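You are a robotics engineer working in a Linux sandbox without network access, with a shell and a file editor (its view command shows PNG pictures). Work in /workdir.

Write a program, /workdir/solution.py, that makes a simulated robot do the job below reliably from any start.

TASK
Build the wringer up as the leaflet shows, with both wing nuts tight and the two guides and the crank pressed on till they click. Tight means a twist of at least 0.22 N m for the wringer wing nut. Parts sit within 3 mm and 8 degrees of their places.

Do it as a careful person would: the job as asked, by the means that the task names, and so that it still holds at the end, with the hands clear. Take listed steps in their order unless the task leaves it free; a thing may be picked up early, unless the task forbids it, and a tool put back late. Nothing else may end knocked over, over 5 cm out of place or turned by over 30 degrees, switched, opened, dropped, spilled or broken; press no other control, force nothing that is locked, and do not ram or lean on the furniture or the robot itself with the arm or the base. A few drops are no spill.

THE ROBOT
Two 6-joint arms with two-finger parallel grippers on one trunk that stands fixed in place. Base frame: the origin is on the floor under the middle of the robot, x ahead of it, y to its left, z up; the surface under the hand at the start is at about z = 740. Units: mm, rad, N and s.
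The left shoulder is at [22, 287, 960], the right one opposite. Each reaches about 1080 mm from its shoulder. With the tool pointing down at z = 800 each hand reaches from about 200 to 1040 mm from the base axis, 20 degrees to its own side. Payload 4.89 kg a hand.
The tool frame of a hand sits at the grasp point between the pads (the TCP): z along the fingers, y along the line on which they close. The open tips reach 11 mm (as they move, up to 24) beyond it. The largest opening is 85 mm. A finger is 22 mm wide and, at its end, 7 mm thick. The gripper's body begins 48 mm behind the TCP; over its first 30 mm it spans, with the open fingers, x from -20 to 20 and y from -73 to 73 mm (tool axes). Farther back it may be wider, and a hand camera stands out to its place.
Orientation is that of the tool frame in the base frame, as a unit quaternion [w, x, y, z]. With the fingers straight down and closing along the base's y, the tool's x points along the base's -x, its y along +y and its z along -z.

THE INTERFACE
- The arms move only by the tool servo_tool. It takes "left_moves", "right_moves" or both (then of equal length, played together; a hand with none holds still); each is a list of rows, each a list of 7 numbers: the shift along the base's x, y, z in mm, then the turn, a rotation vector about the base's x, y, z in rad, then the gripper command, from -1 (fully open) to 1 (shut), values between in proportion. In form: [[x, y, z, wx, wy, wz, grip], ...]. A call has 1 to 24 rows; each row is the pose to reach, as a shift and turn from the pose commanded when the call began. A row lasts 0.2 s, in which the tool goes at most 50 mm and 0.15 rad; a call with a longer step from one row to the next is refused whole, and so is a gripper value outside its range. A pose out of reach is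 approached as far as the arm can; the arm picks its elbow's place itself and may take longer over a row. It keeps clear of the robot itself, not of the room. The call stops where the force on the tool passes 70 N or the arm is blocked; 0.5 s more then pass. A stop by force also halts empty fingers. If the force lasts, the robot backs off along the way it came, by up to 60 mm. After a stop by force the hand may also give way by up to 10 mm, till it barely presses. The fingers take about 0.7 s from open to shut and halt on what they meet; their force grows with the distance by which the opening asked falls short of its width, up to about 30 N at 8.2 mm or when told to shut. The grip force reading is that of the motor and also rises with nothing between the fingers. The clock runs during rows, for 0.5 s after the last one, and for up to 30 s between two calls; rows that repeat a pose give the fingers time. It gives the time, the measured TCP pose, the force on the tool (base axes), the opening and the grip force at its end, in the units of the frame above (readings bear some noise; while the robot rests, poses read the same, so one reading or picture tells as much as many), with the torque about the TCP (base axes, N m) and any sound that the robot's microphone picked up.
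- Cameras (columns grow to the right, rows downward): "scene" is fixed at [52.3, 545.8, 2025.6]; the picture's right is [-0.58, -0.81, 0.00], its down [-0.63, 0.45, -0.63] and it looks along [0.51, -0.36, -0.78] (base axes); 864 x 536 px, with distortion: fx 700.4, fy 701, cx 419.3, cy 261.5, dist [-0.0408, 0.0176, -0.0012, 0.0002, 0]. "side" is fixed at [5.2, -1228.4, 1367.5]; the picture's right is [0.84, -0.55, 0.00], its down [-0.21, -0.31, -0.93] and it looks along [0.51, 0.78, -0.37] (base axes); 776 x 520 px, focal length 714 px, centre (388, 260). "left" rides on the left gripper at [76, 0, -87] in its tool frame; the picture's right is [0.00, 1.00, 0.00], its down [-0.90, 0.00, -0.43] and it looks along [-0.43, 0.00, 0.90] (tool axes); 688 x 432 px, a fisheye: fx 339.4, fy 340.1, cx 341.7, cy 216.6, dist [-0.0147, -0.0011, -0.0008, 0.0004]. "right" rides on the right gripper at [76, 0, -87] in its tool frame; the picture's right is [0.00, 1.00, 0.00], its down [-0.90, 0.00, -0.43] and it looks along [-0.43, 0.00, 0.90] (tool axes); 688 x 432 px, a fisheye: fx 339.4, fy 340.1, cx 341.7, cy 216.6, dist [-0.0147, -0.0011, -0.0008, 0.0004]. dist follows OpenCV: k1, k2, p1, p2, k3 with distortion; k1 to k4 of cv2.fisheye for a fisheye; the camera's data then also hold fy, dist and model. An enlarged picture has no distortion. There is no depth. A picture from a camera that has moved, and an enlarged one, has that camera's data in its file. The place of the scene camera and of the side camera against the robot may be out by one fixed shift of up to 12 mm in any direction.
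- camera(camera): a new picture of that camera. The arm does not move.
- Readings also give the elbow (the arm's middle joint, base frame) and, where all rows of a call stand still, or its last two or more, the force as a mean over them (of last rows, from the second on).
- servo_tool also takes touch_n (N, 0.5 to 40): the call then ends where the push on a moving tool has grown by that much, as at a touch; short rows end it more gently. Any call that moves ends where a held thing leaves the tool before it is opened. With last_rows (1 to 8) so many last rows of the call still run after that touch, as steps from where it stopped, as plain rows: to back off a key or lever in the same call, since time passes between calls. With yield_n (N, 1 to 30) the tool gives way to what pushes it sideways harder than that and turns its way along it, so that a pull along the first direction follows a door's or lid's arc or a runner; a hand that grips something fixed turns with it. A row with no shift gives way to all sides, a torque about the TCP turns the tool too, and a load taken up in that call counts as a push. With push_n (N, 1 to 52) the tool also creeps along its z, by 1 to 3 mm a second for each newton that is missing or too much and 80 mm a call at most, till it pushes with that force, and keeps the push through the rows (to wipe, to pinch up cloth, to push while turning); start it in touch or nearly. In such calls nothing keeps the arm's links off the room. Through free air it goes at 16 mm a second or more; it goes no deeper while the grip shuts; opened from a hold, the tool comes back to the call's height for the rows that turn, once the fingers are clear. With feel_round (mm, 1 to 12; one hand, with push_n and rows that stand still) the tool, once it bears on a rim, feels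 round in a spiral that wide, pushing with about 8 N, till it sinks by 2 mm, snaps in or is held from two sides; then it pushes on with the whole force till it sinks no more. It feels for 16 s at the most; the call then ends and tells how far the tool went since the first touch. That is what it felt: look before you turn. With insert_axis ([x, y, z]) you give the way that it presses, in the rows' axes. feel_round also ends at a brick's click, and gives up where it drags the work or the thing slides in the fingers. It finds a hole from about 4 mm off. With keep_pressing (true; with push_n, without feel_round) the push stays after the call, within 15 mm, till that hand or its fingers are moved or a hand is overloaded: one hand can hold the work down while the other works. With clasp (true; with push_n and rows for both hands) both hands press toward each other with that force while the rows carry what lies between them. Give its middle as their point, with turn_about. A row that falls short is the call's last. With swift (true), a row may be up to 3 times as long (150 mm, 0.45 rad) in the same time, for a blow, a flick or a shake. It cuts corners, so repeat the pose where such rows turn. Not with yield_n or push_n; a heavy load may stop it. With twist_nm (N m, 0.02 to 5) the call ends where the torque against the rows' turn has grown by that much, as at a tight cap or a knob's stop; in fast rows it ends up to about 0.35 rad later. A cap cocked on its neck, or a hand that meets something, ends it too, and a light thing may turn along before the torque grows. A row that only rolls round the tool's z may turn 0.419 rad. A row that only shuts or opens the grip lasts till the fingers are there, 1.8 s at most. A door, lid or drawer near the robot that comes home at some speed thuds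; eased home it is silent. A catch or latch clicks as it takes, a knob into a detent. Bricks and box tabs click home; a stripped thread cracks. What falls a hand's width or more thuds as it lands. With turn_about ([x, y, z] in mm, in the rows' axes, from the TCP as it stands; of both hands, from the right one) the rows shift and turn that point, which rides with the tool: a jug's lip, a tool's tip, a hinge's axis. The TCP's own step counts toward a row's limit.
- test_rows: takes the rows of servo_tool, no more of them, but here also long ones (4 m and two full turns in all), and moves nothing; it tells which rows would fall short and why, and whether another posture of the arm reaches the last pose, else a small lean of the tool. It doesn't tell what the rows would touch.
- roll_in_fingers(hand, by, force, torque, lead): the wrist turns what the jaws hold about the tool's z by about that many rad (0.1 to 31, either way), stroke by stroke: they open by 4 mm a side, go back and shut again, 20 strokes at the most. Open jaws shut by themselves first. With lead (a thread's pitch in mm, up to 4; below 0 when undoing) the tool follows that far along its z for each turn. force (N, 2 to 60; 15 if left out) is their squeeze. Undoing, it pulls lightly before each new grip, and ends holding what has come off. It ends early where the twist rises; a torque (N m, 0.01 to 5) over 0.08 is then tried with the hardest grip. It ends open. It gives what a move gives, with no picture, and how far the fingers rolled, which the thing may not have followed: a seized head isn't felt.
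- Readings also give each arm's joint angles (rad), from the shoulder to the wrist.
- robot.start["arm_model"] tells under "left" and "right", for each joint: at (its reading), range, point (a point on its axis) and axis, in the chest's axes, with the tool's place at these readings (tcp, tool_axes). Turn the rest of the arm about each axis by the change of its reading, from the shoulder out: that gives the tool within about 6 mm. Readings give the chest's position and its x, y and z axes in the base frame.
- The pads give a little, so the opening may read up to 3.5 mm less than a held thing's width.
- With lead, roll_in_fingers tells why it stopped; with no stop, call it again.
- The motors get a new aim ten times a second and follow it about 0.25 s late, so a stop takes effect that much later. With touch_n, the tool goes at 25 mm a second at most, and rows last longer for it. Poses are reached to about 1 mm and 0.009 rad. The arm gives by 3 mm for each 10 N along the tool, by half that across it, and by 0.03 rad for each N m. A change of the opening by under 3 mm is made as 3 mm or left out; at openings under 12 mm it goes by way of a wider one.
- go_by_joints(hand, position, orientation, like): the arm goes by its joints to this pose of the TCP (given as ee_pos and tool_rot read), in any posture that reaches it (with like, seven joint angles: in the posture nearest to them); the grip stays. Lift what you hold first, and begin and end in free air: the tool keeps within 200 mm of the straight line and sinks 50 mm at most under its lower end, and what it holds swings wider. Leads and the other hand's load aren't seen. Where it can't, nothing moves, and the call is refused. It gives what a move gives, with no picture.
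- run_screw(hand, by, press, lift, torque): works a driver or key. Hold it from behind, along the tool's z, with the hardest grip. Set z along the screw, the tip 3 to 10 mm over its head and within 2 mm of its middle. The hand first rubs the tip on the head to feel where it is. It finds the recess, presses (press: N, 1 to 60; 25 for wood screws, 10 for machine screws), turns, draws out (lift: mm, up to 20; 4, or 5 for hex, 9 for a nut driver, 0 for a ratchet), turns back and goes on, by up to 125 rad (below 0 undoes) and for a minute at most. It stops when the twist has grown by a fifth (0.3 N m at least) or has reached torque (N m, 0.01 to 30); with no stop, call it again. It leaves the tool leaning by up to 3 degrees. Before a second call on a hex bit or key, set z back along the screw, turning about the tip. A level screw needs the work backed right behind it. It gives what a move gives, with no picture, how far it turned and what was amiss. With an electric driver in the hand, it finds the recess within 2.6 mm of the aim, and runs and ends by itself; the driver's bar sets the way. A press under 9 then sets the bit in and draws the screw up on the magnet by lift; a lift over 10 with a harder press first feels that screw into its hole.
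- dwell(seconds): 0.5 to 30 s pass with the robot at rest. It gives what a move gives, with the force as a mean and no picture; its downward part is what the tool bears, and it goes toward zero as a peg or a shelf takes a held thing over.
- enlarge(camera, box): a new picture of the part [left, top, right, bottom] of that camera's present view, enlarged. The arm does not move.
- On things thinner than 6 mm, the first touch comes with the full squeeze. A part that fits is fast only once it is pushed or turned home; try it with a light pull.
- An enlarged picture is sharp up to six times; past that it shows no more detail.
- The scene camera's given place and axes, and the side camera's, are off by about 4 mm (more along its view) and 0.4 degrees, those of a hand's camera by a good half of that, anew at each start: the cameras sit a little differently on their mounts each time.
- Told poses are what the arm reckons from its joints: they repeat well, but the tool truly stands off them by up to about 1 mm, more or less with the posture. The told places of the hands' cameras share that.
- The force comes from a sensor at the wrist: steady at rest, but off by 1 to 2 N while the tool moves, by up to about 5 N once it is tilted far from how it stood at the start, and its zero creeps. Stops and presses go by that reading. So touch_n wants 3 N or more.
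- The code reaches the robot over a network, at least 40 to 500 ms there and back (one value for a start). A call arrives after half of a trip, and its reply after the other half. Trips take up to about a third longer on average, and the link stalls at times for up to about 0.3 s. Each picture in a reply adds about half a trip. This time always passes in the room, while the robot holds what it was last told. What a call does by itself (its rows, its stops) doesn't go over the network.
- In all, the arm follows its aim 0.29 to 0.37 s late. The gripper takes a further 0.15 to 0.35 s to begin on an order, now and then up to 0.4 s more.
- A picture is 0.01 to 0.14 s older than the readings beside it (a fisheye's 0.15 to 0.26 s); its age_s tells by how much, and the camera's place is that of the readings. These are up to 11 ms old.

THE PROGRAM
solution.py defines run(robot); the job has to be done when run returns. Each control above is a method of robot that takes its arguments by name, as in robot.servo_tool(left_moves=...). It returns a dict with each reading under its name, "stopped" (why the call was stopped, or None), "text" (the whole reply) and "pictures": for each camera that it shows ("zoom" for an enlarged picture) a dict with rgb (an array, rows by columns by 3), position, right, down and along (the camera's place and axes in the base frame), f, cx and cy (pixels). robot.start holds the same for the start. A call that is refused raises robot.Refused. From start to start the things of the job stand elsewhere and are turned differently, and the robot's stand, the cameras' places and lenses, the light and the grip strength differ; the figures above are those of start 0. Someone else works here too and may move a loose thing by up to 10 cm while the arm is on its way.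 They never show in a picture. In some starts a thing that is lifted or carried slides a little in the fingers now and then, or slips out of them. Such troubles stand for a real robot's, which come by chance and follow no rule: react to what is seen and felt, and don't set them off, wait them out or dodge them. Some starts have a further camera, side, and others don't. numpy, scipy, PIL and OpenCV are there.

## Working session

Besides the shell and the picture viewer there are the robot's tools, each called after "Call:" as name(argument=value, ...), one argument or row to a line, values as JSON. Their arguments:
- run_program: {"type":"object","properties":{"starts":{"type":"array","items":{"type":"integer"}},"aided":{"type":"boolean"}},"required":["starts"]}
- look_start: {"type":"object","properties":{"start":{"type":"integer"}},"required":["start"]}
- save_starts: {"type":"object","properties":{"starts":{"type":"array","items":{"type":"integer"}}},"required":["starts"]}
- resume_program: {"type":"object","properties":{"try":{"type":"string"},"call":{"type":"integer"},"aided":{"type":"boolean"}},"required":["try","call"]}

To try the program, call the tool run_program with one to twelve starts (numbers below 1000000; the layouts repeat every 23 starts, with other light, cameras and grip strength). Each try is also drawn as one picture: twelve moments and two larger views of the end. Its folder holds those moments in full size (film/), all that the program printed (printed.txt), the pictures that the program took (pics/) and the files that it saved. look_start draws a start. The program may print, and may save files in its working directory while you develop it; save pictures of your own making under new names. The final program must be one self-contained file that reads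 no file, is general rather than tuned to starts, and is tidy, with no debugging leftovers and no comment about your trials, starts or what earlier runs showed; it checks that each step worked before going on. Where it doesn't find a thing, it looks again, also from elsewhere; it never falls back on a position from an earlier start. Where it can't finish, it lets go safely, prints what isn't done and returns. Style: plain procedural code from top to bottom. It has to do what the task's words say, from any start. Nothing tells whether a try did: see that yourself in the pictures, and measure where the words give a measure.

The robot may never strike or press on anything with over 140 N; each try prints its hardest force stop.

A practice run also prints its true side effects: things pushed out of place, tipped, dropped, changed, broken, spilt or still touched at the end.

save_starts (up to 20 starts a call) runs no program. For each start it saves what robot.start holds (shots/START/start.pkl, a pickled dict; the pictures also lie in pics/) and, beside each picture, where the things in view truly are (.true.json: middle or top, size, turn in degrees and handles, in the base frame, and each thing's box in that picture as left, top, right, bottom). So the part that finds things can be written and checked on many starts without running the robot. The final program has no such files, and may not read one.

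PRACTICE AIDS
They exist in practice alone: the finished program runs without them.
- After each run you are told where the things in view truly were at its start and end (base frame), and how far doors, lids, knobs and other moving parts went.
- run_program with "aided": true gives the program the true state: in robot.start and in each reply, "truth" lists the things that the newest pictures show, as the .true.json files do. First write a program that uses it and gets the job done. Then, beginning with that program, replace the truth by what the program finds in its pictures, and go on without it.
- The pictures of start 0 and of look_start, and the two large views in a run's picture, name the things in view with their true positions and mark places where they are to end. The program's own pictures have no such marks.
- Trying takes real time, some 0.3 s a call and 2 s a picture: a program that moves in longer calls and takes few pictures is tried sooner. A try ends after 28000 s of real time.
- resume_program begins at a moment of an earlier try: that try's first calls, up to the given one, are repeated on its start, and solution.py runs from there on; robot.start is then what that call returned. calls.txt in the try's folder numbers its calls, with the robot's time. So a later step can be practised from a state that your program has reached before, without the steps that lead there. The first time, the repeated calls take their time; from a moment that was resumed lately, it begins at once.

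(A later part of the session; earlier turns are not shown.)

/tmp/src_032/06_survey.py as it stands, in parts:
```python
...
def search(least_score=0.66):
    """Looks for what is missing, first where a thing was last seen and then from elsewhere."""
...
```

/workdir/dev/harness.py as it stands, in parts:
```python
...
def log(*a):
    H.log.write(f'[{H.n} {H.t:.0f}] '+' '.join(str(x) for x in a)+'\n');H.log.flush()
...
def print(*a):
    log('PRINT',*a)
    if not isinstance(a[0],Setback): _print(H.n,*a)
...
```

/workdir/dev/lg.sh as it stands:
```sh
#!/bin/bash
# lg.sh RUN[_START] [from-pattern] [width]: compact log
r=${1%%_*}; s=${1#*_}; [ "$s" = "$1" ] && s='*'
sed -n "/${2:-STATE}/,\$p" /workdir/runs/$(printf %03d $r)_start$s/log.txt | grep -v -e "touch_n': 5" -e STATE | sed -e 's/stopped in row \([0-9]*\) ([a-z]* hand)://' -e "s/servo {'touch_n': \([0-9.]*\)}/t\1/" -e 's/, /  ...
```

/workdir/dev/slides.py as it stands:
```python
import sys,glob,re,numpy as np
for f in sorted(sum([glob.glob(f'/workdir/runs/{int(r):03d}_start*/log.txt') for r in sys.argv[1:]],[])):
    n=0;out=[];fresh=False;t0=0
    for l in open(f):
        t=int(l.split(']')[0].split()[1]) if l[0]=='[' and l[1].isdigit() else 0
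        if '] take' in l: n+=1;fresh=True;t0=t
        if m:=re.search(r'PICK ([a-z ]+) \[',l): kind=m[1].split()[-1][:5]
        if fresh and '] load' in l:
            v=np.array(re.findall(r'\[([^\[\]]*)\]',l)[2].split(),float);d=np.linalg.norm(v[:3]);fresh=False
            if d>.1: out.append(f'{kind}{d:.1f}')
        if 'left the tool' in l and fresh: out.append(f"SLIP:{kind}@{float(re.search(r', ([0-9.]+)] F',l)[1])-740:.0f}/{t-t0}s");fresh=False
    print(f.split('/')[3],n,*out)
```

Call:
run_program(
  starts=[93,99,100,101,102,105,106,109,111],
  aided=true,
)

```text
start 93: the program ran to its end; ended at 1557 s after 659 calls; force stops 0; side effects: none; picture: runs/033_start93/film.png
truly, at the start (base frame, mm): drip trough middle [674.0, 11.0, 752.0], turned -7.0 degrees; forked axle block middle [753.0, -448.0, 768.0], turned 4.0 degrees; forked axle block middle [703.0, -170.0, 768.0], turned -85.0 degrees; cream driven roller middle [658.0, 216.0, 766.0], turned 180.0 degrees; red top roller middle [732.0, 230.0, 766.0], turned 0.0 degrees; pale pressure block middle [831.0, -606.0, 760.0], turned 78.0 degrees; pale pressure block middle [1023.0, -309.0, 760.0], turned 77.0 degrees; steel coil spring middle [1052.0, -249.0, 756.0], turned 75.0 degrees; steel coil spring middle [780.0, -522.0, 756.0], turned 11.0 degrees; green top yoke middle [909.0, 248.0, 746.0], turned 25.0 degrees; beech feed board middle [979.0, 39.0, 746.0], turned -80.0 degrees; wringer wing nut middle [946.0, -226.0, 748.0], turned 179.0 degrees; wringer wing nut middle [703.0, -235.0, 748.0], turned -5.0 degrees; black cloth guide middle [849.0, -277.0, 751.0], turned 78.0 degrees; black cloth guide middle [709.0, -549.0, 751.0], turned 5.0 degrees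; wringer crank middle [855.0, -442.0, 753.0], turned -6.0 degrees
truly, at the end (base frame, mm): drip trough middle [850.0, -100.0, 764.0], turned 90.0 degrees; forked axle block middle [850.0, -218.0, 849.0], turned 90.0 degrees; forked axle block middle [851.0, 20.0, 849.0], turned -90.0 degrees; cream driven roller middle [851.0, -112.0, 835.0], turned 180.0 degrees; red top roller middle [850.0, -98.0, 875.0], turned 0.0 degrees; pale pressure block middle [849.0, 19.0, 901.0], turned 90.0 degrees; pale pressure block middle [850.0, -219.0, 901.0], turned 90.0 degrees; steel coil spring middle [851.0, -219.0, 926.0], turned 68.0 degrees; steel coil spring middle [849.0, 19.0, 926.0], turned 23.0 degrees; green top yoke middle [850.0, -100.0, 950.0], turned -90.0 degrees; beech feed board middle [794.0, -100.0, 844.0], turned -90.0 degrees; wringer wing nut middle [873.0, -219.0, 965.0], turned 58.0 degrees; wringer wing nut middle [827.0, 19.0, 965.0], turned -142.0 degrees; black cloth guide middle [794.0, -185.0, 867.0], turned -175.0 degrees; black cloth guide middle [794.0, -15.0, 867.0], turned -151.0 degrees; wringer crank middle [850.0, -284.0, 802.0], turned 179.0 degrees
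659 real 1333 cpu 77

start 99: the program ran to its end; ended at 1038 s after 415 calls; force stops 0; side effects: wringer pad0 on the floor; picture: runs/033_start99/film.png
truly, at the start (base frame, mm): drip trough middle [632.0, 21.0, 752.0], turned -93.0 degrees; forked axle block middle [745.0, 56.0, 768.0], turned 110.0 degrees; forked axle block middle [687.0, -229.0, 768.0], turned -22.0 degrees; cream driven roller middle [658.0, 366.0, 766.0], turned 180.0 degrees; red top roller middle [732.0, 380.0, 766.0], turned 0.0 degrees; pale pressure block middle [1016.0, 29.0, 760.0], turned -18.0 degrees; pale pressure block middle [976.0, -167.0, 760.0], turned -4.0 degrees; steel coil spring middle [912.0, -282.0, 756.0], turned 3.0 degrees; steel coil spring middle [785.0, -290.0, 756.0], turned 98.0 degrees; green top yoke middle [820.0, 414.0, 746.0], turned -88.0 degrees; beech feed board middle [927.0, 287.0, 746.0], turned 98.0 degrees; wringer wing nut middle [630.0, -105.0, 748.0], turned -110.0 degrees; wringer wing nut middle [707.0, -129.0, 748.0], turned -60.0 degrees; black cloth guide middle [732.0, -329.0, 751.0], turned -144.0 degrees; black cloth guide middle [786.0, -348.0, 751.0], turned -136.0 degrees; wringer crank middle [839.0, -164.0, 753.0], turned 16.0 degrees
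truly, at the end (base frame, mm): drip trough middle [851.0, 49.0, 764.0], turned 90.0 degrees; forked axle block middle [850.0, 169.0, 850.0], turned 90.0 degrees; forked axle block middle [850.0, -70.0, 849.0], turned -90.0 degrees; cream driven roller middle [850.0, 37.0, 835.0], turned 180.0 degrees; red top roller middle [851.0, 51.0, 875.0], turned 180.0 degrees; pale pressure block middle [693.0, -487.0, 16.0], turned 13.0 degrees; pale pressure block middle [850.0, 169.0, 901.0], turned 90.0 degrees; steel coil spring middle [912.0, -282.0, 756.0], turned 3.0 degrees; steel coil spring middle [785.0, -290.0, 756.0], turned 98.0 degrees; green top yoke middle [820.0, 414.0, 746.0], turned -88.0 degrees; beech feed board middle [927.0, 287.0, 746.0], turned 98.0 degrees; wringer wing nut middle [630.0, -105.0, 748.0], turned -110.0 degrees; wringer wing nut middle [707.0, -129.0, 748.0], turned -60.0 degrees; black cloth guide middle [732.0, -329.0, 751.0], turned -144.0 degrees; black cloth guide middle [786.0, -348.0, 751.0], turned -136.0 degrees; wringer crank middle [839.0, -164.0, 753.0], turned 16.0 degrees
413 no pressure block can be got at
413 FAILED 6 pressure block
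415 real 777 cpu 48

start 100: the program ran to its end; ended at 1821 s after 668 calls; force stops 0; side effects: none; picture: runs/033_start100/film.png
truly, at the start (base frame, mm): drip trough middle [695.0, 385.0, 752.0], turned -71.0 degrees; forked axle block middle [715.0, 158.0, 768.0], turned 103.0 degrees; forked axle block middle [646.0, -81.0, 768.0], turned -8.0 degrees; cream driven roller middle [658.0, 666.0, 766.0], turned 180.0 degrees; red top roller middle [732.0, 680.0, 766.0], turned 0.0 degrees; pale pressure block middle [741.0, -45.0, 760.0], turned -39.0 degrees; pale pressure block middle [935.0, 412.0, 760.0], turned -22.0 degrees; steel coil spring middle [733.0, 100.0, 756.0], turned -131.0 degrees; steel coil spring middle [631.0, 18.0, 756.0], turned -139.0 degrees; green top yoke middle [812.0, 664.0, 746.0], turned -87.0 degrees; beech feed board middle [904.0, 781.0, 746.0], turned 82.0 degrees; wringer wing nut middle [1020.0, 295.0, 748.0], turned -134.0 degrees; wringer wing nut middle [1016.0, -15.0, 748.0], turned 70.0 degrees; black cloth guide middle [640.0, 246.0, 751.0], turned 47.0 degrees; black cloth guide middle [781.0, 81.0, 751.0], turned 155.0 degrees; wringer crank middle [896.0, 97.0, 753.0], turned -27.0 degrees
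truly, at the end (base frame, mm): drip trough middle [850.0, 350.0, 764.0], turned 90.0 degrees; forked axle block middle [850.0, 469.0, 849.0], turned 90.0 degrees; forked axle block middle [850.0, 231.0, 849.0], turned 90.0 degrees; cream driven roller middle [851.0, 336.0, 835.0], turned -180.0 degrees; red top roller middle [851.0, 350.0, 875.0], turned 0.0 degrees; pale pressure block middle [851.0, 469.0, 901.0], turned -90.0 degrees; pale pressure block middle [850.0, 231.0, 901.0], turned -90.0 degrees; steel coil spring middle [851.0, 469.0, 926.0], turned -112.0 degrees; steel coil spring middle [849.0, 231.0, 926.0], turned -113.0 degrees; green top yoke middle [851.0, 350.0, 950.0], turned -90.0 degrees; beech feed board middle [904.0, 780.0, 746.0], turned 82.0 degrees; wringer wing nut middle [827.0, 469.0, 965.0], turned 63.0 degrees; wringer wing nut middle [873.0, 231.0, 965.0], turned 56.0 degrees; black cloth guide middle [640.0, 246.0, 751.0], turned 47.0 degrees; black cloth guide middle [781.0, 81.0, 751.0], turned 155.0 degrees; wringer crank middle [896.0, 97.0, 753.0], turned -27.0 degrees
666 FAILED 11 wing nut
668 real 1563 cpu 72

start 101: the program ran to its end; ended at 1894 s after 673 calls; force stops 0; side effects: none; picture: runs/033_start101/film.png
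truly, at the start (base frame, mm): drip trough middle [644.0, -91.0, 752.0], turned 78.0 degrees; forked axle block middle [708.0, -455.0, 768.0], turned 127.0 degrees; forked axle block middle [834.0, -489.0, 768.0], turned -136.0 degrees; cream driven roller middle [658.0, 266.0, 766.0], turned 180.0 degrees; red top roller middle [732.0, 280.0, 766.0], turned 0.0 degrees; pale pressure block middle [745.0, -18.0, 760.0], turned -5.0 degrees; pale pressure block middle [682.0, -354.0, 760.0], turned -141.0 degrees; steel coil spring middle [731.0, -139.0, 756.0], turned -73.0 degrees; steel coil spring middle [983.0, -416.0, 756.0], turned -133.0 degrees; green top yoke middle [873.0, 290.0, 746.0], turned -101.0 degrees; beech feed board middle [983.0, -13.0, 746.0], turned 117.0 degrees; wringer wing nut middle [621.0, -434.0, 748.0], turned -27.0 degrees; wringer wing nut middle [839.0, -307.0, 748.0], turned -97.0 degrees; black cloth guide middle [936.0, -558.0, 751.0], turned 130.0 degrees; black cloth guide middle [891.0, -259.0, 751.0], turned -62.0 degrees; wringer crank middle [1012.0, -300.0, 753.0], turned 27.0 degrees
truly, at the end (base frame, mm): drip trough middle [850.0, -50.0, 764.0], turned 90.0 degrees; forked axle block middle [850.0, -169.0, 849.0], turned 90.0 degrees; forked axle block middle [850.0, 70.0, 849.0], turned -90.0 degrees; cream driven roller middle [850.0, -62.0, 835.0], turned 180.0 degrees; red top roller middle [851.0, -48.0, 875.0], turned 0.0 degrees; pale pressure block middle [850.0, -169.0, 901.0], turned -90.0 degrees; pale pressure block middle [850.0, 69.0, 901.0], turned -90.0 degrees; steel coil spring middle [849.0, 70.0, 926.0], turned -42.0 degrees; steel coil spring middle [848.0, -168.0, 926.0], turned -128.0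 degrees; green top yoke middle [850.0, -50.0, 950.0], turned 90.0 degrees; beech feed board middle [795.0, -50.0, 844.0], turned -90.0 degrees; wringer wing nut middle [827.0, 69.0, 965.0], turned 83.0 degrees; wringer wing nut middle [873.0, -169.0, 965.0], turned -128.0 degrees; black cloth guide middle [794.0, 35.0, 867.0], turned -45.0 degrees; black cloth guide middle [794.0, -135.0, 867.0], turned 90.0 degrees; wringer crank middle [849.0, -234.0, 802.0], turned 179.0 degrees
673 real 1532 cpu 80

start 102: the program ran to its end; ended at 1728 s after 683 calls; force stops 0; side effects: none; picture: runs/033_start102/film.png
truly, at the start (base frame, mm): drip trough middle [644.0, 51.0, 752.0], turned -79.0 degrees; forked axle block middle [744.0, 54.0, 768.0], turned -175.0 degrees; forked axle block middle [684.0, -92.0, 768.0], turned 10.0 degrees; cream driven roller middle [658.0, 366.0, 766.0], turned 180.0 degrees; red top roller middle [732.0, 380.0, 766.0], turned 0.0 degrees; pale pressure block middle [932.0, 71.0, 760.0], turned 165.0 degrees; pale pressure block middle [750.0, -113.0, 760.0], turned 174.0 degrees; steel coil spring middle [680.0, -312.0, 756.0], turned 12.0 degrees; steel coil spring middle [766.0, -280.0, 756.0], turned 13.0 degrees; green top yoke middle [818.0, 370.0, 746.0], turned -90.0 degrees; beech feed board middle [922.0, 494.0, 746.0], turned -92.0 degrees; wringer wing nut middle [755.0, -53.0, 748.0], turned 51.0 degrees; wringer wing nut middle [1007.0, -174.0, 748.0], turned -160.0 degrees; black cloth guide middle [653.0, -185.0, 751.0], turned 29.0 degrees; black cloth guide middle [728.0, -358.0, 751.0], turned -46.0 degrees; wringer crank middle [893.0, -259.0, 753.0], turned 16.0 degrees
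truly, at the end (base frame, mm): drip trough middle [850.0, 50.0, 764.0], turned 90.0 degrees; forked axle block middle [850.0, -68.0, 849.0], turned 90.0 degrees; forked axle block middle [850.0, 170.0, 849.0], turned 90.0 degrees; cream driven roller middle [851.0, 38.0, 835.0], turned 180.0 degrees; red top roller middle [851.0, 51.0, 875.0], turned 180.0 degrees; pale pressure block middle [850.0, 169.0, 901.0], turned -90.0 degrees; pale pressure block middle [850.0, -69.0, 901.0], turned 90.0 degrees; steel coil spring middle [849.0, 169.0, 926.0], turned 56.0 degrees; steel coil spring middle [848.0, -69.0, 926.0], turned 6.0 degrees; green top yoke middle [850.0, 51.0, 950.0], turned 90.0 degrees; beech feed board middle [794.0, 50.0, 844.0], turned 90.0 degrees; wringer wing nut middle [873.0, -69.0, 965.0], turned 35.0 degrees; wringer wing nut middle [827.0, 169.0, 965.0], turned 61.0 degrees; black cloth guide middle [794.0, -35.0, 867.0], turned -105.0 degrees; black cloth guide middle [794.0, 135.0, 867.0], turned -31.0 degrees; wringer crank middle [851.0, -134.0, 802.0], turned 8.0 degrees
683 real 1432 cpu 72

start 105: the program ran to its end; ended at 1563 s after 657 calls; force stops 0; side effects: none; picture: runs/033_start105/film.png
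truly, at the start (base frame, mm): drip trough middle [649.0, -89.0, 752.0], turned -92.0 degrees; forked axle block middle [686.0, -409.0, 768.0], turned 140.0 degrees; forked axle block middle [759.0, -552.0, 768.0], turned 86.0 degrees; cream driven roller middle [658.0, 166.0, 766.0], turned 180.0 degrees; red top roller middle [732.0, 180.0, 766.0], turned 0.0 degrees; pale pressure block middle [943.0, -163.0, 760.0], turned -159.0 degrees; pale pressure block middle [664.0, -322.0, 760.0], turned -71.0 degrees; steel coil spring middle [645.0, -234.0, 756.0], turned 118.0 degrees; steel coil spring middle [787.0, -617.0, 756.0], turned -31.0 degrees; green top yoke middle [829.0, 248.0, 746.0], turned -88.0 degrees; beech feed board middle [957.0, 192.0, 746.0], turned 110.0 degrees; wringer wing nut middle [915.0, -413.0, 748.0], turned 14.0 degrees; wringer wing nut middle [940.0, -329.0, 748.0], turned 175.0 degrees; black cloth guide middle [1000.0, -541.0, 751.0], turned -70.0 degrees; black cloth guide middle [669.0, -673.0, 751.0], turned 60.0 degrees; wringer crank middle [817.0, -376.0, 753.0], turned -18.0 degrees
truly, at the end (base frame, mm): drip trough middle [850.0, -150.0, 764.0], turned -90.0 degrees; forked axle block middle [850.0, -268.0, 849.0], turned 90.0 degrees; forked axle block middle [850.0, -30.0, 849.0], turned 90.0 degrees; cream driven roller middle [850.0, -162.0, 835.0], turned 180.0 degrees; red top roller middle [850.0, -148.0, 875.0], turned 0.0 degrees; pale pressure block middle [850.0, -269.0, 901.0], turned -90.0 degrees; pale pressure block middle [850.0, -31.0, 901.0], turned -90.0 degrees; steel coil spring middle [851.0, -269.0, 926.0], turned 114.0 degrees; steel coil spring middle [851.0, -30.0, 926.0], turned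 -12.0 degrees; green top yoke middle [850.0, -151.0, 950.0], turned -90.0 degrees; beech feed board middle [794.0, -149.0, 844.0], turned 90.0 degrees; wringer wing nut middle [873.0, -269.0, 965.0], turned 180.0 degrees; wringer wing nut middle [827.0, -31.0, 965.0], turned 79.0 degrees; black cloth guide middle [794.0, -235.0, 867.0], turned -80.0 degrees; black cloth guide middle [794.0, -65.0, 867.0], turned -29.0 degrees; wringer crank middle [850.0, -334.0, 802.0], turned 178.0 degrees
657 real 1383 cpu 70

start 106: the program ran to its end; ended at 1792 s after 669 calls; force stops 0; side effects: none; picture: runs/033_start106/film.png
truly, at the start (base frame, mm): drip trough middle [731.0, -68.0, 752.0], turned 97.0 degrees; forked axle block middle [649.0, -78.0, 768.0], turned 165.0 degrees; forked axle block middle [674.0, -208.0, 768.0], turned 73.0 degrees; cream driven roller middle [658.0, 266.0, 766.0], turned 180.0 degrees; red top roller middle [732.0, 280.0, 766.0], turned 0.0 degrees; pale pressure block middle [966.0, -107.0, 760.0], turned 83.0 degrees; pale pressure block middle [689.0, -282.0, 760.0], turned 18.0 degrees; steel coil spring middle [922.0, -196.0, 756.0], turned 177.0 degrees; steel coil spring middle [877.0, -281.0, 756.0], turned -174.0 degrees; green top yoke middle [844.0, 279.0, 746.0], turned -85.0 degrees; beech feed board middle [952.0, 259.0, 746.0], turned 94.0 degrees; wringer wing nut middle [746.0, -468.0, 748.0], turned -123.0 degrees; wringer wing nut middle [705.0, -375.0, 748.0], turned -115.0 degrees; black cloth guide middle [1117.0, -312.0, 751.0], turned -87.0 degrees; black cloth guide middle [999.0, -376.0, 751.0], turned -60.0 degrees; wringer crank middle [901.0, -365.0, 753.0], turned -14.0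 degrees
truly, at the end (base frame, mm): drip trough middle [850.0, -51.0, 764.0], turned -90.0 degrees; forked axle block middle [850.0, -168.0, 849.0], turned 90.0 degrees; forked axle block middle [850.0, 70.0, 849.0], turned 90.0 degrees; cream driven roller middle [850.0, -62.0, 835.0], turned -180.0 degrees; red top roller middle [851.0, -48.0, 875.0], turned 0.0 degrees; pale pressure block middle [850.0, -168.0, 901.0], turned -90.0 degrees; pale pressure block middle [850.0, 70.0, 901.0], turned 90.0 degrees; steel coil spring middle [848.0, -169.0, 926.0], turned 67.0 degrees; steel coil spring middle [849.0, 69.0, 926.0], turned 166.0 degrees; green top yoke middle [850.0, -51.0, 950.0], turned -90.0 degrees; beech feed board middle [794.0, -50.0, 844.0], turned 90.0 degrees; wringer wing nut middle [827.0, 69.0, 965.0], turned -166.0 degrees; wringer wing nut middle [873.0, -169.0, 965.0], turned -124.0 degrees; black cloth guide middle [794.0, -135.0, 867.0], turned 37.0 degrees; black cloth guide middle [794.0, 35.0, 867.0], turned 89.0 degrees; wringer crank middle [850.0, -234.0, 802.0], turned 179.0 degrees
669 real 1472 cpu 77

start 109: the program ran to its end; ended at 1784 s after 687 calls; force stops 0; side effects: none; picture: runs/033_start109/film.png
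truly, at the start (base frame, mm): drip trough middle [716.0, -162.0, 752.0], turned -78.0 degrees; forked axle block middle [980.0, -244.0, 768.0], turned -87.0 degrees; forked axle block middle [665.0, -414.0, 768.0], turned -159.0 degrees; cream driven roller middle [658.0, 216.0, 766.0], turned 180.0 degrees; red top roller middle [732.0, 230.0, 766.0], turned 0.0 degrees; pale pressure block middle [761.0, -469.0, 760.0], turned -83.0 degrees; pale pressure block middle [672.0, -331.0, 760.0], turned -178.0 degrees; steel coil spring middle [920.0, -218.0, 756.0], turned 59.0 degrees; steel coil spring middle [812.0, -380.0, 756.0], turned 5.0 degrees; green top yoke middle [878.0, 222.0, 746.0], turned -89.0 degrees; beech feed board middle [998.0, 267.0, 746.0], turned -107.0 degrees; wringer wing nut middle [940.0, -477.0, 748.0], turned 116.0 degrees; wringer wing nut middle [862.0, -521.0, 748.0], turned 107.0 degrees; black cloth guide middle [1036.0, -544.0, 751.0], turned 96.0 degrees; black cloth guide middle [886.0, -290.0, 751.0], turned -83.0 degrees; wringer crank middle [935.0, -385.0, 753.0], turned -1.0 degrees
truly, at the end (base frame, mm): drip trough middle [850.0, -100.0, 764.0], turned 90.0 degrees; forked axle block middle [850.0, -218.0, 849.0], turned -90.0 degrees; forked axle block middle [850.0, 20.0, 849.0], turned -90.0 degrees; cream driven roller middle [851.0, -112.0, 835.0], turned -180.0 degrees; red top roller middle [851.0, -99.0, 875.0], turned 0.0 degrees; pale pressure block middle [851.0, 19.0, 901.0], turned -90.0 degrees; pale pressure block middle [851.0, -219.0, 901.0], turned -90.0 degrees; steel coil spring middle [850.0, -219.0, 926.0], turned 137.0 degrees; steel coil spring middle [850.0, 20.0, 926.0], turned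 6.0 degrees; green top yoke middle [850.0, -100.0, 950.0], turned -90.0 degrees; beech feed board middle [794.0, -100.0, 844.0], turned 90.0 degrees; wringer wing nut middle [827.0, 19.0, 965.0], turned 39.0 degrees; wringer wing nut middle [873.0, -219.0, 965.0], turned -122.0 degrees; black cloth guide middle [794.0, -185.0, 867.0], turned 131.0 degrees; black cloth guide middle [794.0, -15.0, 867.0], turned 105.0 degrees; wringer crank middle [851.0, -284.0, 802.0], turned 3.0 degrees
687 real 1561 cpu 149

start 111: the program ran to its end; ended at 860 s after 420 calls; force stops 0; side effects: wringer spring0 on the floor; picture: runs/033_start111/film.png
truly, at the start (base frame, mm): drip trough middle [674.0, -29.0, 752.0], turned 35.0 degrees; forked axle block middle [1008.0, -246.0, 768.0], turned -95.0 degrees; forked axle block middle [702.0, -402.0, 768.0], turned 38.0 degrees; cream driven roller middle [658.0, 216.0, 766.0], turned 180.0 degrees; red top roller middle [732.0, 230.0, 766.0], turned 0.0 degrees; pale pressure block middle [701.0, -266.0, 760.0], turned -155.0 degrees; pale pressure block middle [1045.0, -436.0, 760.0], turned -54.0 degrees; steel coil spring middle [635.0, -246.0, 756.0], turned 32.0 degrees; steel coil spring middle [642.0, -297.0, 756.0], turned 53.0 degrees; green top yoke middle [866.0, 307.0, 746.0], turned -77.0 degrees; beech feed board middle [1013.0, -111.0, 746.0], turned -129.0 degrees; wringer wing nut middle [639.0, -346.0, 748.0], turned -40.0 degrees; wringer wing nut middle [668.0, -146.0, 748.0], turned 84.0 degrees; black cloth guide middle [915.0, -292.0, 751.0], turned 61.0 degrees; black cloth guide middle [834.0, -426.0, 751.0], turned -134.0 degrees; wringer crank middle [824.0, -307.0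, 753.0], turned -10.0 degrees
truly, at the end (base frame, mm): drip trough middle [850.0, -99.0, 764.0], turned 90.0 degrees; forked axle block middle [850.0, -220.0, 849.0], turned -90.0 degrees; forked axle block middle [850.0, 19.0, 849.0], turned 90.0 degrees; cream driven roller middle [850.0, -114.0, 835.0], turned -180.0 degrees; red top roller middle [851.0, -101.0, 875.0], turned 0.0 degrees; pale pressure block middle [849.0, 18.0, 901.0], turned -90.0 degrees; pale pressure block middle [849.0, -219.0, 901.0], turned -90.0 degrees; steel coil spring middle [518.0, -772.0, 9.0], turned 165.0 degrees; steel coil spring middle [849.0, 19.0, 926.0], turned 99.0 degrees; green top yoke middle [866.0, 307.0, 746.0], turned -77.0 degrees; beech feed board middle [965.0, -415.0, 746.0], turned -126.0 degrees; wringer wing nut middle [639.0, -346.0, 748.0], turned -40.0 degrees; wringer wing nut middle [668.0, -146.0, 748.0], turned 84.0 degrees; black cloth guide middle [915.0, -292.0, 751.0], turned 61.0 degrees; black cloth guide middle [834.0, -426.0, 751.0], turned -134.0 degrees; wringer crank middle [824.0, -307.0, 753.0], turned -10.0 degrees
418 no spring can be got at
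418 FAILED 8 spring
420 real 699 cpu 67
```

```bash
cd /workdir; python3 dev/slides.py 33; dev/lg.sh 33_99 '===== 6' 220 | head -22; echo; dev/lg.sh 33_111 '===== 8' 220 | head -22
```

```text
033_start100 16
033_start101 23
033_start102 22
033_start105 23 troug3.8 rolle3.5 SLIP:board@84/2s
033_start106 24 sprin1.5 nut2.8
033_start109 25
033_start111 11 SLIP:block@122/2s block1.8 SLIP:sprin@222/4s
033_start93 24
033_start99 9 SLIP:troug@82/3s troug1.3 SLIP:block@119/12s
258 ===== 6 pressure block
258 PICK pressure block [1017. 30. 761.] right 11.8 k -16 [[35.0 30.0 36.0] [44.0 -8.0 -8.0] [10.0 -2.0 -9.0] [10.0 -3.0 -16.0]]
266 measure pressure block 0.79 [1. 0.86] [-1.2 0.54 0. 0. 0. 0.05] true [0.2 1.5 0.6]
268 recognise ['pressure block'] 0.74 ('pressure block' ([1019. 31. 761.]) ([3.3 1.9 0.5]) ([0. -0. 1.])) 
268 measure pressure block 0.29 [1. 0.8] [0.25 0.63 0. 0. -0. 0.53] true [0.4 2.1 0.6]
270 shut 31.7
271 take 0.73 [-1.92 -0.69 2.26 1.55 0.01 1.3] w 31.7 true [0.9 0.5 -0.4]
274 servo {} [627.2 46.3 859.1] F [-1.7 0.2 0.1] M [0.02 -0.15 -0.07] w 0.0 heard: thud | the held thing left the tool; the commanded pose is now the measured one
274 PRINT the pressure block slipped out of the fingers
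275 servo {} [634.0 -469.2 1023.2] F [-0.9 0.4 0.4] M [-0.02 -0.1 -0.03] w 0.0 heard: thud thud
281 missing ['pressure block']
288 missing ['pressure block']
292 missing ['pressure block']
295 missing ['pressure block']
298 missing ['pressure block']
301 missing ['pressure block']
303 missing ['pressure block']
305 missing ['pressure block']
307 missing ['pressure block']
309 missing ['pressure block']
314 missing ['pressure block']
316 missing ['pressure block']

271 ===== 8 spring
271 PICK spring [634. -248. 756.] right 0.8 k 0 [[0.0 -0.0 -5.0] [-0.0 -0.0 -5.0]]
279 measure spring 0.8 [1. 0.85] [1.38 2.12 -0. -0. -0. 0.] true [0.7 -0.1 -0.5]
281 measure spring 1.0 [1. 0.86] [0.7 0.07 -0. -0. -0. -0.] true [1.4 -0. -0.5]
283 shut 18.8
284 take 0.63 [0.18 -0.18 0.02 0.06 0. -0.06] w 18.8 true [1.5 -0.4 -0.4]
286 servo {} [636.8 -245.0 962.3] F [0.2 -0.7 0.3] M [0.11 0.02 -0.02] w 0.0 heard: thud thud thud | the held thing left the tool; the commanded pose is now the measured one
286 PRINT the spring slipped out of the fingers
287 servo {} [634.5 -140.0 1300.1] F [0.1 -0.6 0.0] M [0.1 -0.02 0.05] w 0.0 heard: thud thud thud
290 missing ['spring']
293 recognise ['spring' 'guide'] 0.46 ('guide' ([1195. 73. 751.]) ([280.3 365.1 -0.3]) ([0. 1. -0.06])) 
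293 missing ['spring']
299 missing ['spring']
303 missing ['spring']
306 missing ['spring']
309 missing ['spring']
311 missing ['spring' 'wing nut']
314 recognise ['wing nut'] 0.92 ('wing nut' ([637. -348. 748.]) ([-1.7 -2.4 -0.2]) ([-0. 1. -0.])) 
314 missing ['spring']
316 missing ['spring']
318 missing ['spring']
324 recognise ['spring' 'guide'] 0.64 ('spring' ([791. -488. 749.]) ([-57.9 -507.2 -176.5]) ([0. 1. 0.])) 
```

```bash
cd /workdir; grep -E "=====|PICK|SHOVE|PRINT" runs/033_start100/log.txt | cut -c1-170
```

```text
[80 165] ===== 0 trough
[80 165] SHOVE wing nut [1019.  -16.  748.] right 3.7 [-27.  47.   0.] 0
[95 193] PICK feed board [906. 781. 746.] left 2.8 k 0 [[33.0, 44.0, -132.0], [44.0, -32.0, -29.0]]
[132 280] PICK wing nut [973. 317. 746.] left 9.8 k 0 [[34.0, -5.0, -121.0], [55.0, 4.0, 93.0], [0.0, 0.0, 18.0], [0.0, 0.0, 4.0]]
[137 289] PRINT the wing nut lies otherwise than planned for
[137 289] PICK wing nut [971. 317. 747.] left 9.9 k 0 [[-6.0, -26.0, -133.0], [19.0, -53.0, 24.0], [0.0, 0.0, 80.0], [0.0, 0.0, 4.0]]
[156 329] PICK trough [701. 372. 752.] left 0.5 k 0 [[-0.0, 0.0, -78.0], [0.0, 0.0, 85.0]]
[162 342] PRINT the trough lies otherwise than planned for
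[162 342] PICK trough [696. 384. 752.] left 0.5 k 0 [[-0.0, 0.0, -80.0], [0.0, 0.0, 85.0]]
[185 390] ===== 1 axle block
[185 390] PICK axle block [716. 158. 768.] left 2.9 k 0 [[0.0, -0.0, 24.0], [0.0, -0.0, -13.0]]
[205 428] ===== 2 axle block
[205 428] PICK axle block [645. -81. 768.] left 3.0 k 0 [[0.0, 0.0, -68.0], [0.0, 0.0, 4.0]]
[226 471] ===== 3 cream roller
[226 471] PICK cream roller [659. 667. 766.] left 1.1 k 0 [[0.0, 0.0, 55.0], [0.0, 0.0, 85.0]]
[247 510] ===== 4 red roller
[247 510] PICK red roller [734. 680. 766.] left 1.1 k 0 [[0.0, 0.0, 58.0], [0.0, 0.0, 85.0]]
[267 544] ===== 5 pressure block
[267 544] PICK pressure block [743. -46. 761.] left 1.5 k 0 [[-3.0, -10.0, 73.0], [-10.0, 2.0, -12.0]]
[287 580] ===== 6 pressure block
[287 580] PICK pressure block [937. 412. 761.] left 3.2 k 0 [[-3.0, -4.0, 59.0], [-5.0, -0.0, 4.0]]
[307 616] ===== 7 spring
[307 616] PICK spring [735.  99. 756.] left 0.8 k 0 [[0.0, -0.0, -0.0], [0.0, -0.0, -13.0]]
[327 648] ===== 8 spring
[327 648] PICK spring [633.  17. 756.] left 0.8 k 0 [[0.0, 0.0, 2.0], [0.0, 0.0, 4.0]]
[348 683] ===== 9 yoke
[348 683] PICK yoke [814. 665. 746.] left 0.1 k 0 [[0.0, -0.0, 65.0], [0.0, 0.0, 85.0]]
[369 714] ===== 10 wing nut
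[369 714] PICK wing nut [931. 564. 748.] left 7.8 k 0 [[4.0, 1.0, 16.0], [55.0, -5.0, 87.0], [0.0, 0.0, 11.0], [0.0, -0.0, -14.0]]
[389 751] PICK wing nut [666. 385. 749.] left 0.1 k 0 [[-0.0, -0.0, 15.0], [0.0, -0.0, -14.0]]
[421 981] ===== 11 wing nut
[421 981] PICK wing nut [1003.   -4.  748.] right 8.2 k 0 [[30.0, 17.0, 27.0], [55.0, -1.0, 89.0], [0.0, 0.0, 27.0], [0.0, 0.0, 4.0]]
[443 1025] PICK wing nut [705. 205. 749.] left 0.1 k 0 [[-0.0, 0.0, 22.0], [0.0, 0.0, 4.0]]
[479 1265] PRINT the wing nut is not home yet
[486 1288] PRINT the wing nut is not home yet
[493 1322] PRINT the wing nut is not home yet
[498 1340] PRINT the wing nut is not home yet
[505 1360] PRINT the wing nut is not home yet
[512 1380] PRINT the wing nut is not home yet
[519 1399] PRINT the wing nut is not home yet
[526 1419] PRINT the wing nut is not home yet
[533 1439] PRINT the wing nut is not home yet
[540 1459] PRINT the wing nut is not home yet
[547 1479] PRINT the wing nut is not home yet
[554 1498] PRINT the wing nut is not home yet
[561 1518] PRINT the wing nut is not home yet
[568 1538] PRINT the wing nut is not home yet
[575 1558] PRINT the wing nut is not home yet
[582 1578] PRINT the wing nut is not home yet
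[589 1597] PRINT the wing nut is not home yet
[596 1617] PRINT the wing nut is not home yet
[603 1636] PRINT the wing nut is not home yet
[610 1656] PRINT the wing nut is not home yet
[617 1675] PRINT the wing nut is not home yet
[624 1695] PRINT the wing nut is not home yet
[631 1715] PRINT the wing nut is not home yet
[638 1734] PRINT the wing nut is not home yet
[645 1754] PRINT the wing nut is not home yet
[652 1774] PRINT the wing nut is not home yet
[659 1794] PRINT the wing nut is not home yet
[666 1814] PRINT the wing nut is not home yet
[666 1814] PRINT FAILED 11 wing nut
[668 1821] PRINT real 1563 cpu 72
```

```bash
cd /workdir; awk -F'[][ ]' '$2>=443 && $2<=500' runs/033_start100/log.txt | cut -c1-420; awk -F'[][ ]' '$2>=410 && $2<=421' runs/033_start100/log.txt | cut -c1-420
```

```text
[443 1025] recognise ['wing nut'] 0.92 ('wing nut', array([705., 205., 749.]), array([-1.2,  0.2,  0.4]), array([-0., -0.,  1.])) 
[443 1025] measure wing nut 0.84 [1. 1.] [-0.19  0.25  0.    0.    0.   -5.49] true [-1.2  0.2  0.4]
[443 1025] PICK wing nut [705. 205. 749.] left 0.1 k 0 [[-0.0, 0.0, 22.0], [0.0, 0.0, 4.0]]
[451 1044] recognise ['wing nut'] 0.89 ('wing nut', array([706., 205., 749.]), array([0.4, 0.2, 0.4]), array([ 0., -0.,  1.])) 
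[451 1044] measure wing nut 0.86 [1.   0.92] [ 1.63 -0.01  0.   -0.    0.   -0.24] true [0.4 0.2 0.4]
[452 1049]    servo {'touch_n': 5} [706.6, 205.4, 771.3] F [1.0, -0.5, -0.1] M [0.07, 0.15, 0.01] w 43.7 
[453 1049] recognise ['wing nut'] 0.9 ('wing nut', array([706., 205., 749.]), array([0.4, 0.5, 0.4]), array([-0., -0.,  1.])) 
[453 1049] measure wing nut 0.36 [1.   0.98] [-0.02  0.22 -0.    0.   -0.    0.26] true [0.4 0.5 0.4]
[454 1051]    servo {'touch_n': 5} [706.6, 205.4, 767.4] F [0.5, -0.3, -0.4] M [0.04, 0.08, 0.0] w 43.7 
[455 1052] shut 33.5
[456 1052] take 0.79 [ 0.18 -0.05  0.08  0.01  0.   -0.05] w 33.5 true [ 0.3  0.2 -0.6]
[460 1061] load wing nut 0.76 [1.   0.98] [0. 0. 0. 0. 0. 0.] w 33.5 F [ 0.6 -0.2 -0.7] true [0.5 0.1 0.2]
[461 1061] frame 0.5 [-0.34 -0.4   0.03] [-0.    0.    0.01]
[463 1064]    servo {'touch_n': 4} [873.6, 231.2, 989.5] F [0.7, 0.0, 0.0] M [0.1, 0.1, 0.01] w 33.5 stopped in row 7 (left hand): TOUCH
[468 1074] let go wing nut [  22.48 -119.52  221.61] tilt [-0.1  0.1]
[470 1075] seat wing nut True 1 0.19 [0.78 0.68] true [-0.1  0.1 -6.1]
[474 1081]    servo {'touch_n': 5} [873.2, 230.5, 989.5] F [0.4, -0.2, -0.2] M [0.04, 0.07, 0.0] w 43.7 
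[475 1148]    roll_ {'hand': 'left', 'by': 31, 'lead': 1, 'torque': 0.35} [873.6, 230.1, 988.2] F [0.8, 0.0, -1.0] M [-0.02, 0.11, 0.0] w 50.4 fingers rolled: 16.406 | strokes: 6
[476 1216]    roll_ {'hand': 'left', 'by': 31, 'lead': 1, 'torque': 0.35} [873.2, 231.0, 985.3] F [1.0, 0.5, -0.7] M [-0.07, 0.15, 0.0] w 50.4 fingers rolled: 15.708 | strokes: 6
[477 1264]    roll_ {'hand': 'left', 'by': 31, 'lead': 1, 'torque': 0.35} [873.5, 230.6, 986.5] F [0.9, -0.2, -0.5] M [0.05, 0.13, -0.01] w 50.4 fingers rolled: 3.77 | strokes: 5 | stopped: the twist at the wrist rose to the torque asked for
[479 1265] seat wing nut True 1 0.26 [0.77 0.61] true [-0.1  0.1 -0.1]
[479 1265] PRINT the wing nut is not home yet
[483 1272]    servo {'touch_n': 5} [873.1, 230.6, 986.9] F [0.6, -0.1, -0.1] M [0.02, 0.09, 0.0] w 43.7 
[484 1286]    roll_ {'hand': 'left', 'by': 31, 'lead': 1, 'torque': 0.35} [873.1, 230.8, 987.4] F [0.9, -0.2, -0.8] M [0.03, 0.14, -0.02] w 22.4 fingers rolled: 0.14 | strokes: 2 | stopped: the twist at the wrist rose to the torque asked for
[486 1288] seat wing nut True 1 0.28 [0.77 0.66] true [-0.1  0.1 -0.1]
[486 1288] PRINT the wing nut is not home yet
[490 1294]    servo {'touch_n': 5} [873.0, 230.5, 987.7] F [0.6, 0.0, 0.1] M [0.01, 0.1, 0.0] w 43.7 
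[491 1321]    roll_ {'hand': 'left', 'by': 31, 'lead': 1, 'torque': 0.35} [872.8, 230.6, 988.0] F [0.4, 0.1, -0.9] M [-0.01, 0.06, -0.02] w 43.7 fingers rolled: 0.14 | strokes: 2 | stopped: the twist at the wrist rose to the torque asked for
[493 1322] seat wing nut True 1 0.29 [0.77 0.66] true [-0.1  0.1 -0.1]
[493 1322] PRINT the wing nut is not home yet
[495 1326]    servo {'touch_n': 5} [873.4, 230.7, 988.2] F [0.8, -0.3, 0.1] M [0.04, 0.1, 0.0] w 43.7 
[496 1339]    roll_ {'hand': 'left', 'by': 31, 'lead': 1, 'torque': 0.35} [873.1, 231.2, 991.8] F [0.6, 0.4, -0.4] M [-0.06, 0.08, -0.01] w 12.7 fingers rolled: 0.0 | strokes: 2 | stopped: the twist at the wrist rose to the torque asked for
[498 1340] seat wing nut True 1 0.28 [0.78 0.61] true [-0.1  0.1 -0.1]
[498 1340] PRINT the wing nut is not home yet
[410 788] let go wing nut [-23.47 118.79 221.55] tilt [-0.2  0. ]
[412 789] seat wing nut True 1 0.01 [0.78 0.7 ] true [-0.3  0.1 -6.1]
[416 795]    servo {'touch_n': 5} [826.6, 468.4, 989.4] F [0.5, -0.5, 0.5] M [0.08, 0.08, 0.01] w 43.7 
[417 862]    roll_ {'hand': 'left', 'by': 31, 'lead': 1, 'torque': 0.35} [827.2, 468.9, 988.5] F [0.5, -1.0, -0.9] M [0.16, 0.07, -0.01] w 50.7 fingers rolled: 16.057 | strokes: 6
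[418 926]    roll_ {'hand': 'left', 'by': 31, 'lead': 1, 'torque': 0.35} [827.3, 469.2, 986.5] F [0.5, 0.1, -0.6] M [-0.02, 0.1, 0.01] w 50.7 fingers rolled: 15.708 | strokes: 6
[419 968]    roll_ {'hand': 'left', 'by': 31, 'lead': 1, 'torque': 0.35} [827.4, 469.1, 983.2] F [0.0, -0.3, -0.6] M [0.27, 0.09, 0.16] w 14.3 fingers rolled: 3.944 | strokes: 3 | stopped: the grip shut on nothing
[420 980]    roll_ {'hand': 'left', 'by': 31, 'lead': 1, 'torque': 0.35} [827.6, 469.3, 983.1] F [0.4, -1.0, -0.1] M [0.15, 0.07, -0.01] w 22.9 fingers rolled: 0.017 | strokes: 2 | stopped: the twist at the wrist rose to the torque asked for
[421 981] STATE 11 call 421
[421 981] ===== 11 wing nut
[421 981] PICK wing nut [1003.   -4.  748.] right 8.2 k 0 [[30.0, 17.0, 27.0], [55.0, -1.0, 89.0], [0.0, 0.0, 27.0], [0.0, 0.0, 4.0]]
```

```bash
cd /workdir
cat > dev/scatter.py <<'EOF'
import re,glob,numpy as np
for f in sorted(glob.glob('/workdir/runs/0[2-9]*/log.txt')):
    L=open(f).read().split('\n')
    for i,l in enumerate(L):
        m=re.search('PRINT the (.*) slipped out',l)
        if not m: continue
        k=m[1];p=re.search(r'servo \{.*?\} \[([^\]]*)\]',L[i-1])
        if not p: continue
        p=np.array([float(v) for v in p[1].split(',')]);q=None
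        own=any('DROP' in x for x in L[i-3:i])
        for x in L[i:]:
            r=re.search(r"recognise .*? (0\.[6-9]\d*) \('%s', array\(\[([^\]]*)\]\), array\(\[([^\]]*)\]"%k,x)
            if r and np.linalg.norm([float(v) for v in r[3].split(',')])<15: q=np.array([float(v) for v in r[2].split(',')]);break
            if 'PICK' in x or '=====' in x: break
        print(f.split('/')[3],'own' if own else '   ',f'{k:15s}',p[:2].round(),'h',round(p[2]-740),'moved',None if q is None else round(np.linalg.norm((q-p)[:2])))
EOF
python3 dev/scatter.py
```

```text
024_start46     axle block      [ 744. -375.] h 111 moved 2
024_start48     crank           [672. -31.] h 88 moved 36
024_start54     pressure block  [946. 409.] h 67 moved 40
024_start57     pressure block  [654.  53.] h 313 moved 81
024_start62     wing nut        [ 921. -301.] h 93 moved 114
024_start62     spring          [1047. -280.] h 93 moved 19
024_start63     trough          [ 846. -104.] h 294 moved None
027_start28     wing nut        [649. -13.] h 32 moved None
027_start36 own wing nut        [ 923. -326.] h 275 moved 59
027_start36 own spring          [ 718. -246.] h 192 moved 381
027_start36 own crank           [ 819. -322.] h 336 moved None
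027_start37 own guide           [ 958. -370.] h 278 moved 67
027_start37     pressure block  [ 790. -399.] h 64 moved 2
027_start37 own wing nut        [730. -60.] h 47 moved 2
027_start37     guide           [ 822. -423.] h 97 moved 70
027_start37 own guide           [ 645. -418.] h 50 moved None
027_start75     crank           [ 816. -197.] h 356 moved 220
030_start103     axle block      [677. -68.] h 224 moved 143
030_start103     axle block      [691.   2.] h 140 moved 31
030_start104     feed board      [1007.  101.] h 90 moved None
030_start94     pressure block  [ 957. -502.] h 105 moved 58
030_start94     guide           [645.   7.] h 110 moved 111
030_start96     wing nut        [ 958. -223.] h 218 moved 267
033_start105     feed board      [956. 195.] h 84 moved None
033_start111     axle block      [1016. -247.] h 122 moved 5
033_start111     spring          [ 637. -245.] h 222 moved None
033_start99     trough          [632.  20.] h 82 moved 2
033_start99     pressure block  [627.  46.] h 119 moved None
```

```bash
cd /workdir; python3 - <<'EOF'
import re,glob
out=[]
for f in sorted(glob.glob('/workdir/runs/03[03]*/log.txt')):
    z=None
    for l in open(f):
        m=re.search(r'let go wing nut \[\s*\S+\s+\S+\s+([\d.]+)\s*\]',l)
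        if m and float(m[1])>200: z=float(m[1])-215.5;tot=0;n=0
        m=re.search(r'fingers rolled: (\S+)',l)
        if m and z:
            tot+=float(m[1]);n+=1
            if 'torque asked' in l: out.append(f'{z:.1f}/{z-tot/6.283:.1f}/{n}');z=None
print(' '.join(out))
EOF
grep -n "fingers rolled'\]\|fingers rolled\"\]" -r dev/*.py /tmp/src_0*/ | head -3; cat dev/p1.py | head -30; cat dev/p8.py
```

```text
6.2/0.5/4 5.9/0.2/4 6.0/0.0/4 5.9/0.2/4 6.1/0.0/4 6.0/0.3/4 5.9/0.1/4 6.0/0.3/4 6.2/0.4/4 5.9/0.2/4 5.9/0.3/3 6.1/0.2/4 6.0/0.0/4 6.2/0.4/4 6.0/0.3/4 6.1/0.4/4 6.1/0.4/3 5.8/0.1/3 6.0/0.3/4 5.6/-0.4/4 6.5/0.7/4 6.1/0.0/4 6.7/0.8/4 5.8/-0.0/4 5.9/0.2/4 6.0/0.3/4 6.0/0.3/4 5.8/0.2/4 6.2/0.4/4
from tl import *
import time,pickle
world.table_z=740;world.surveyed=True
world.arms=[Record(name=h,side=s,base=np.array([60,420*s,960.]),load=None) for h,s in(('left',1),('right',-1))]
def setup(i):
    its=[thing(*true_pose(t)) for t in layout(i)]
    for t in its:
        if 'roller' not in t.kind: t.pose[2,3]+=740-apply(t.pose,SHAPES[t.kind].corners)[:,2].min()
    fy=[t for t in its if t.kind=='red roller'][0].pose[1,3]-330
    world.frame=thing('frame',shift(850,fy,740));world.table=np.array([[575,fy-650],[1190,fy+710]])
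    world.things=[world.frame,thing('rack',shift(695,fy+330,740)),thing('leaflet',shift(1075,fy+400,740))]+its
if __name__=='__main__':
  for i in map(int,sys.argv[1:]):
    setup(i);o=[];t0=time.time()
    for job in list_jobs():
        c=[t for t in world.things if t.kind==job.kind and not t.fitted]
        P=[(plan(t,job,[u for u in world.things if u is not t]),t) for t in c]
        p,t=min(P,key=lambda a:a[0].cost if a[0] else 1e9)
        o.append(job.kind[:4]+':'+('NONE' if not p else f'{p.cost:.1f}'+''.join(('LR'[c[0]] if k%2==0 else '>')+f'{np.degrees(np.arccos(min(1,-T[2,2]))):.0f}' for k,(c,T) in enumerate(zip(p.chain,p.tools)))))
        t.pose=job.seat;t.fitted=True
    print(i,int(world.frame.pose[1,3]),round(time.time()-t0),*o,flush=True)
from p1 import *
def show(p): return f'{p.cost:.1f}'+''.join(('LR'[c[0]] if k%2==0 else '>')+f'{np.degrees(np.arccos(min(1,-T[2,2]))):.0f}' for k,(c,T) in enumerate(zip(p.chain,p.tools)))
def room(t,p): return room_along(p.arm,way_up(p.arm,t.pose@p.grasp,OVER_ALL),p.opening,besides(t))
def get(t,job,early,o):
    for k in range(3):
        c=access(t,besides(t));s=plan_shove(t) if c>9 else None
        if not s or s.cost+4>c:
            p=plan(t,job,early)
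            if p and (early or approach(t,p.chain[0][2])[2] or room(t,p)<6): o.append(f"{'*'*early}{job.kind[:4]}:{show(p)}/k{approach(t,p.chain[0][2])[0]}/r{room(t,p):.0f}")
            if p: return p
        if not s: break
        o.append(f'{job.kind[:4]}:SHOVE{s.stroke[:2].round()}{s.cost:.1f}{s.arm.name[0]}{np.degrees(np.arccos(-(t.pose@s.grasp)[2,2])):.0f}o{s.opening}/r{room(t,s):.0f}');t.pose=shoved(t,apply(t.pose@s.grasp,(0,-s.opening/2,tip(s.opening))),s.stroke-4*unit(s.stroke))[-1] if SHAPES[t.kind].radius>50 else shift(*s.stroke-4*unit(s.stroke))@t.pose
    o.append(job.kind[:4]+':NONE')
for i in map(int,sys.argv[1:]):
    setup(i);world.tried=[];o=[];t0=time.time();world.jobs=list_jobs()
    for t in loose():
        job=[j for j in world.jobs if j.kind==t.kind][-1];later=access(t,built_before(job))
        if later==np.inf or later>2.5 and later>access(t,besides(t))+2:
            p=get(t,job,True,o)
            if p: t.pose=shift(z=-2.5)@p.goal
    for job in world.jobs:
        t=min(loose(job.kind),key=lambda t:access(t,besides(t)))
        get(t,job,False,o)
        t.pose=job.seat;t.fitted=True
        if job.kind=='wing nut': world.things.append(thing('wings',job.seat))
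    print(i,int(world.frame.pose[1,3]),f'{time.time()-t0:.0f}s',*o,flush=True)
```

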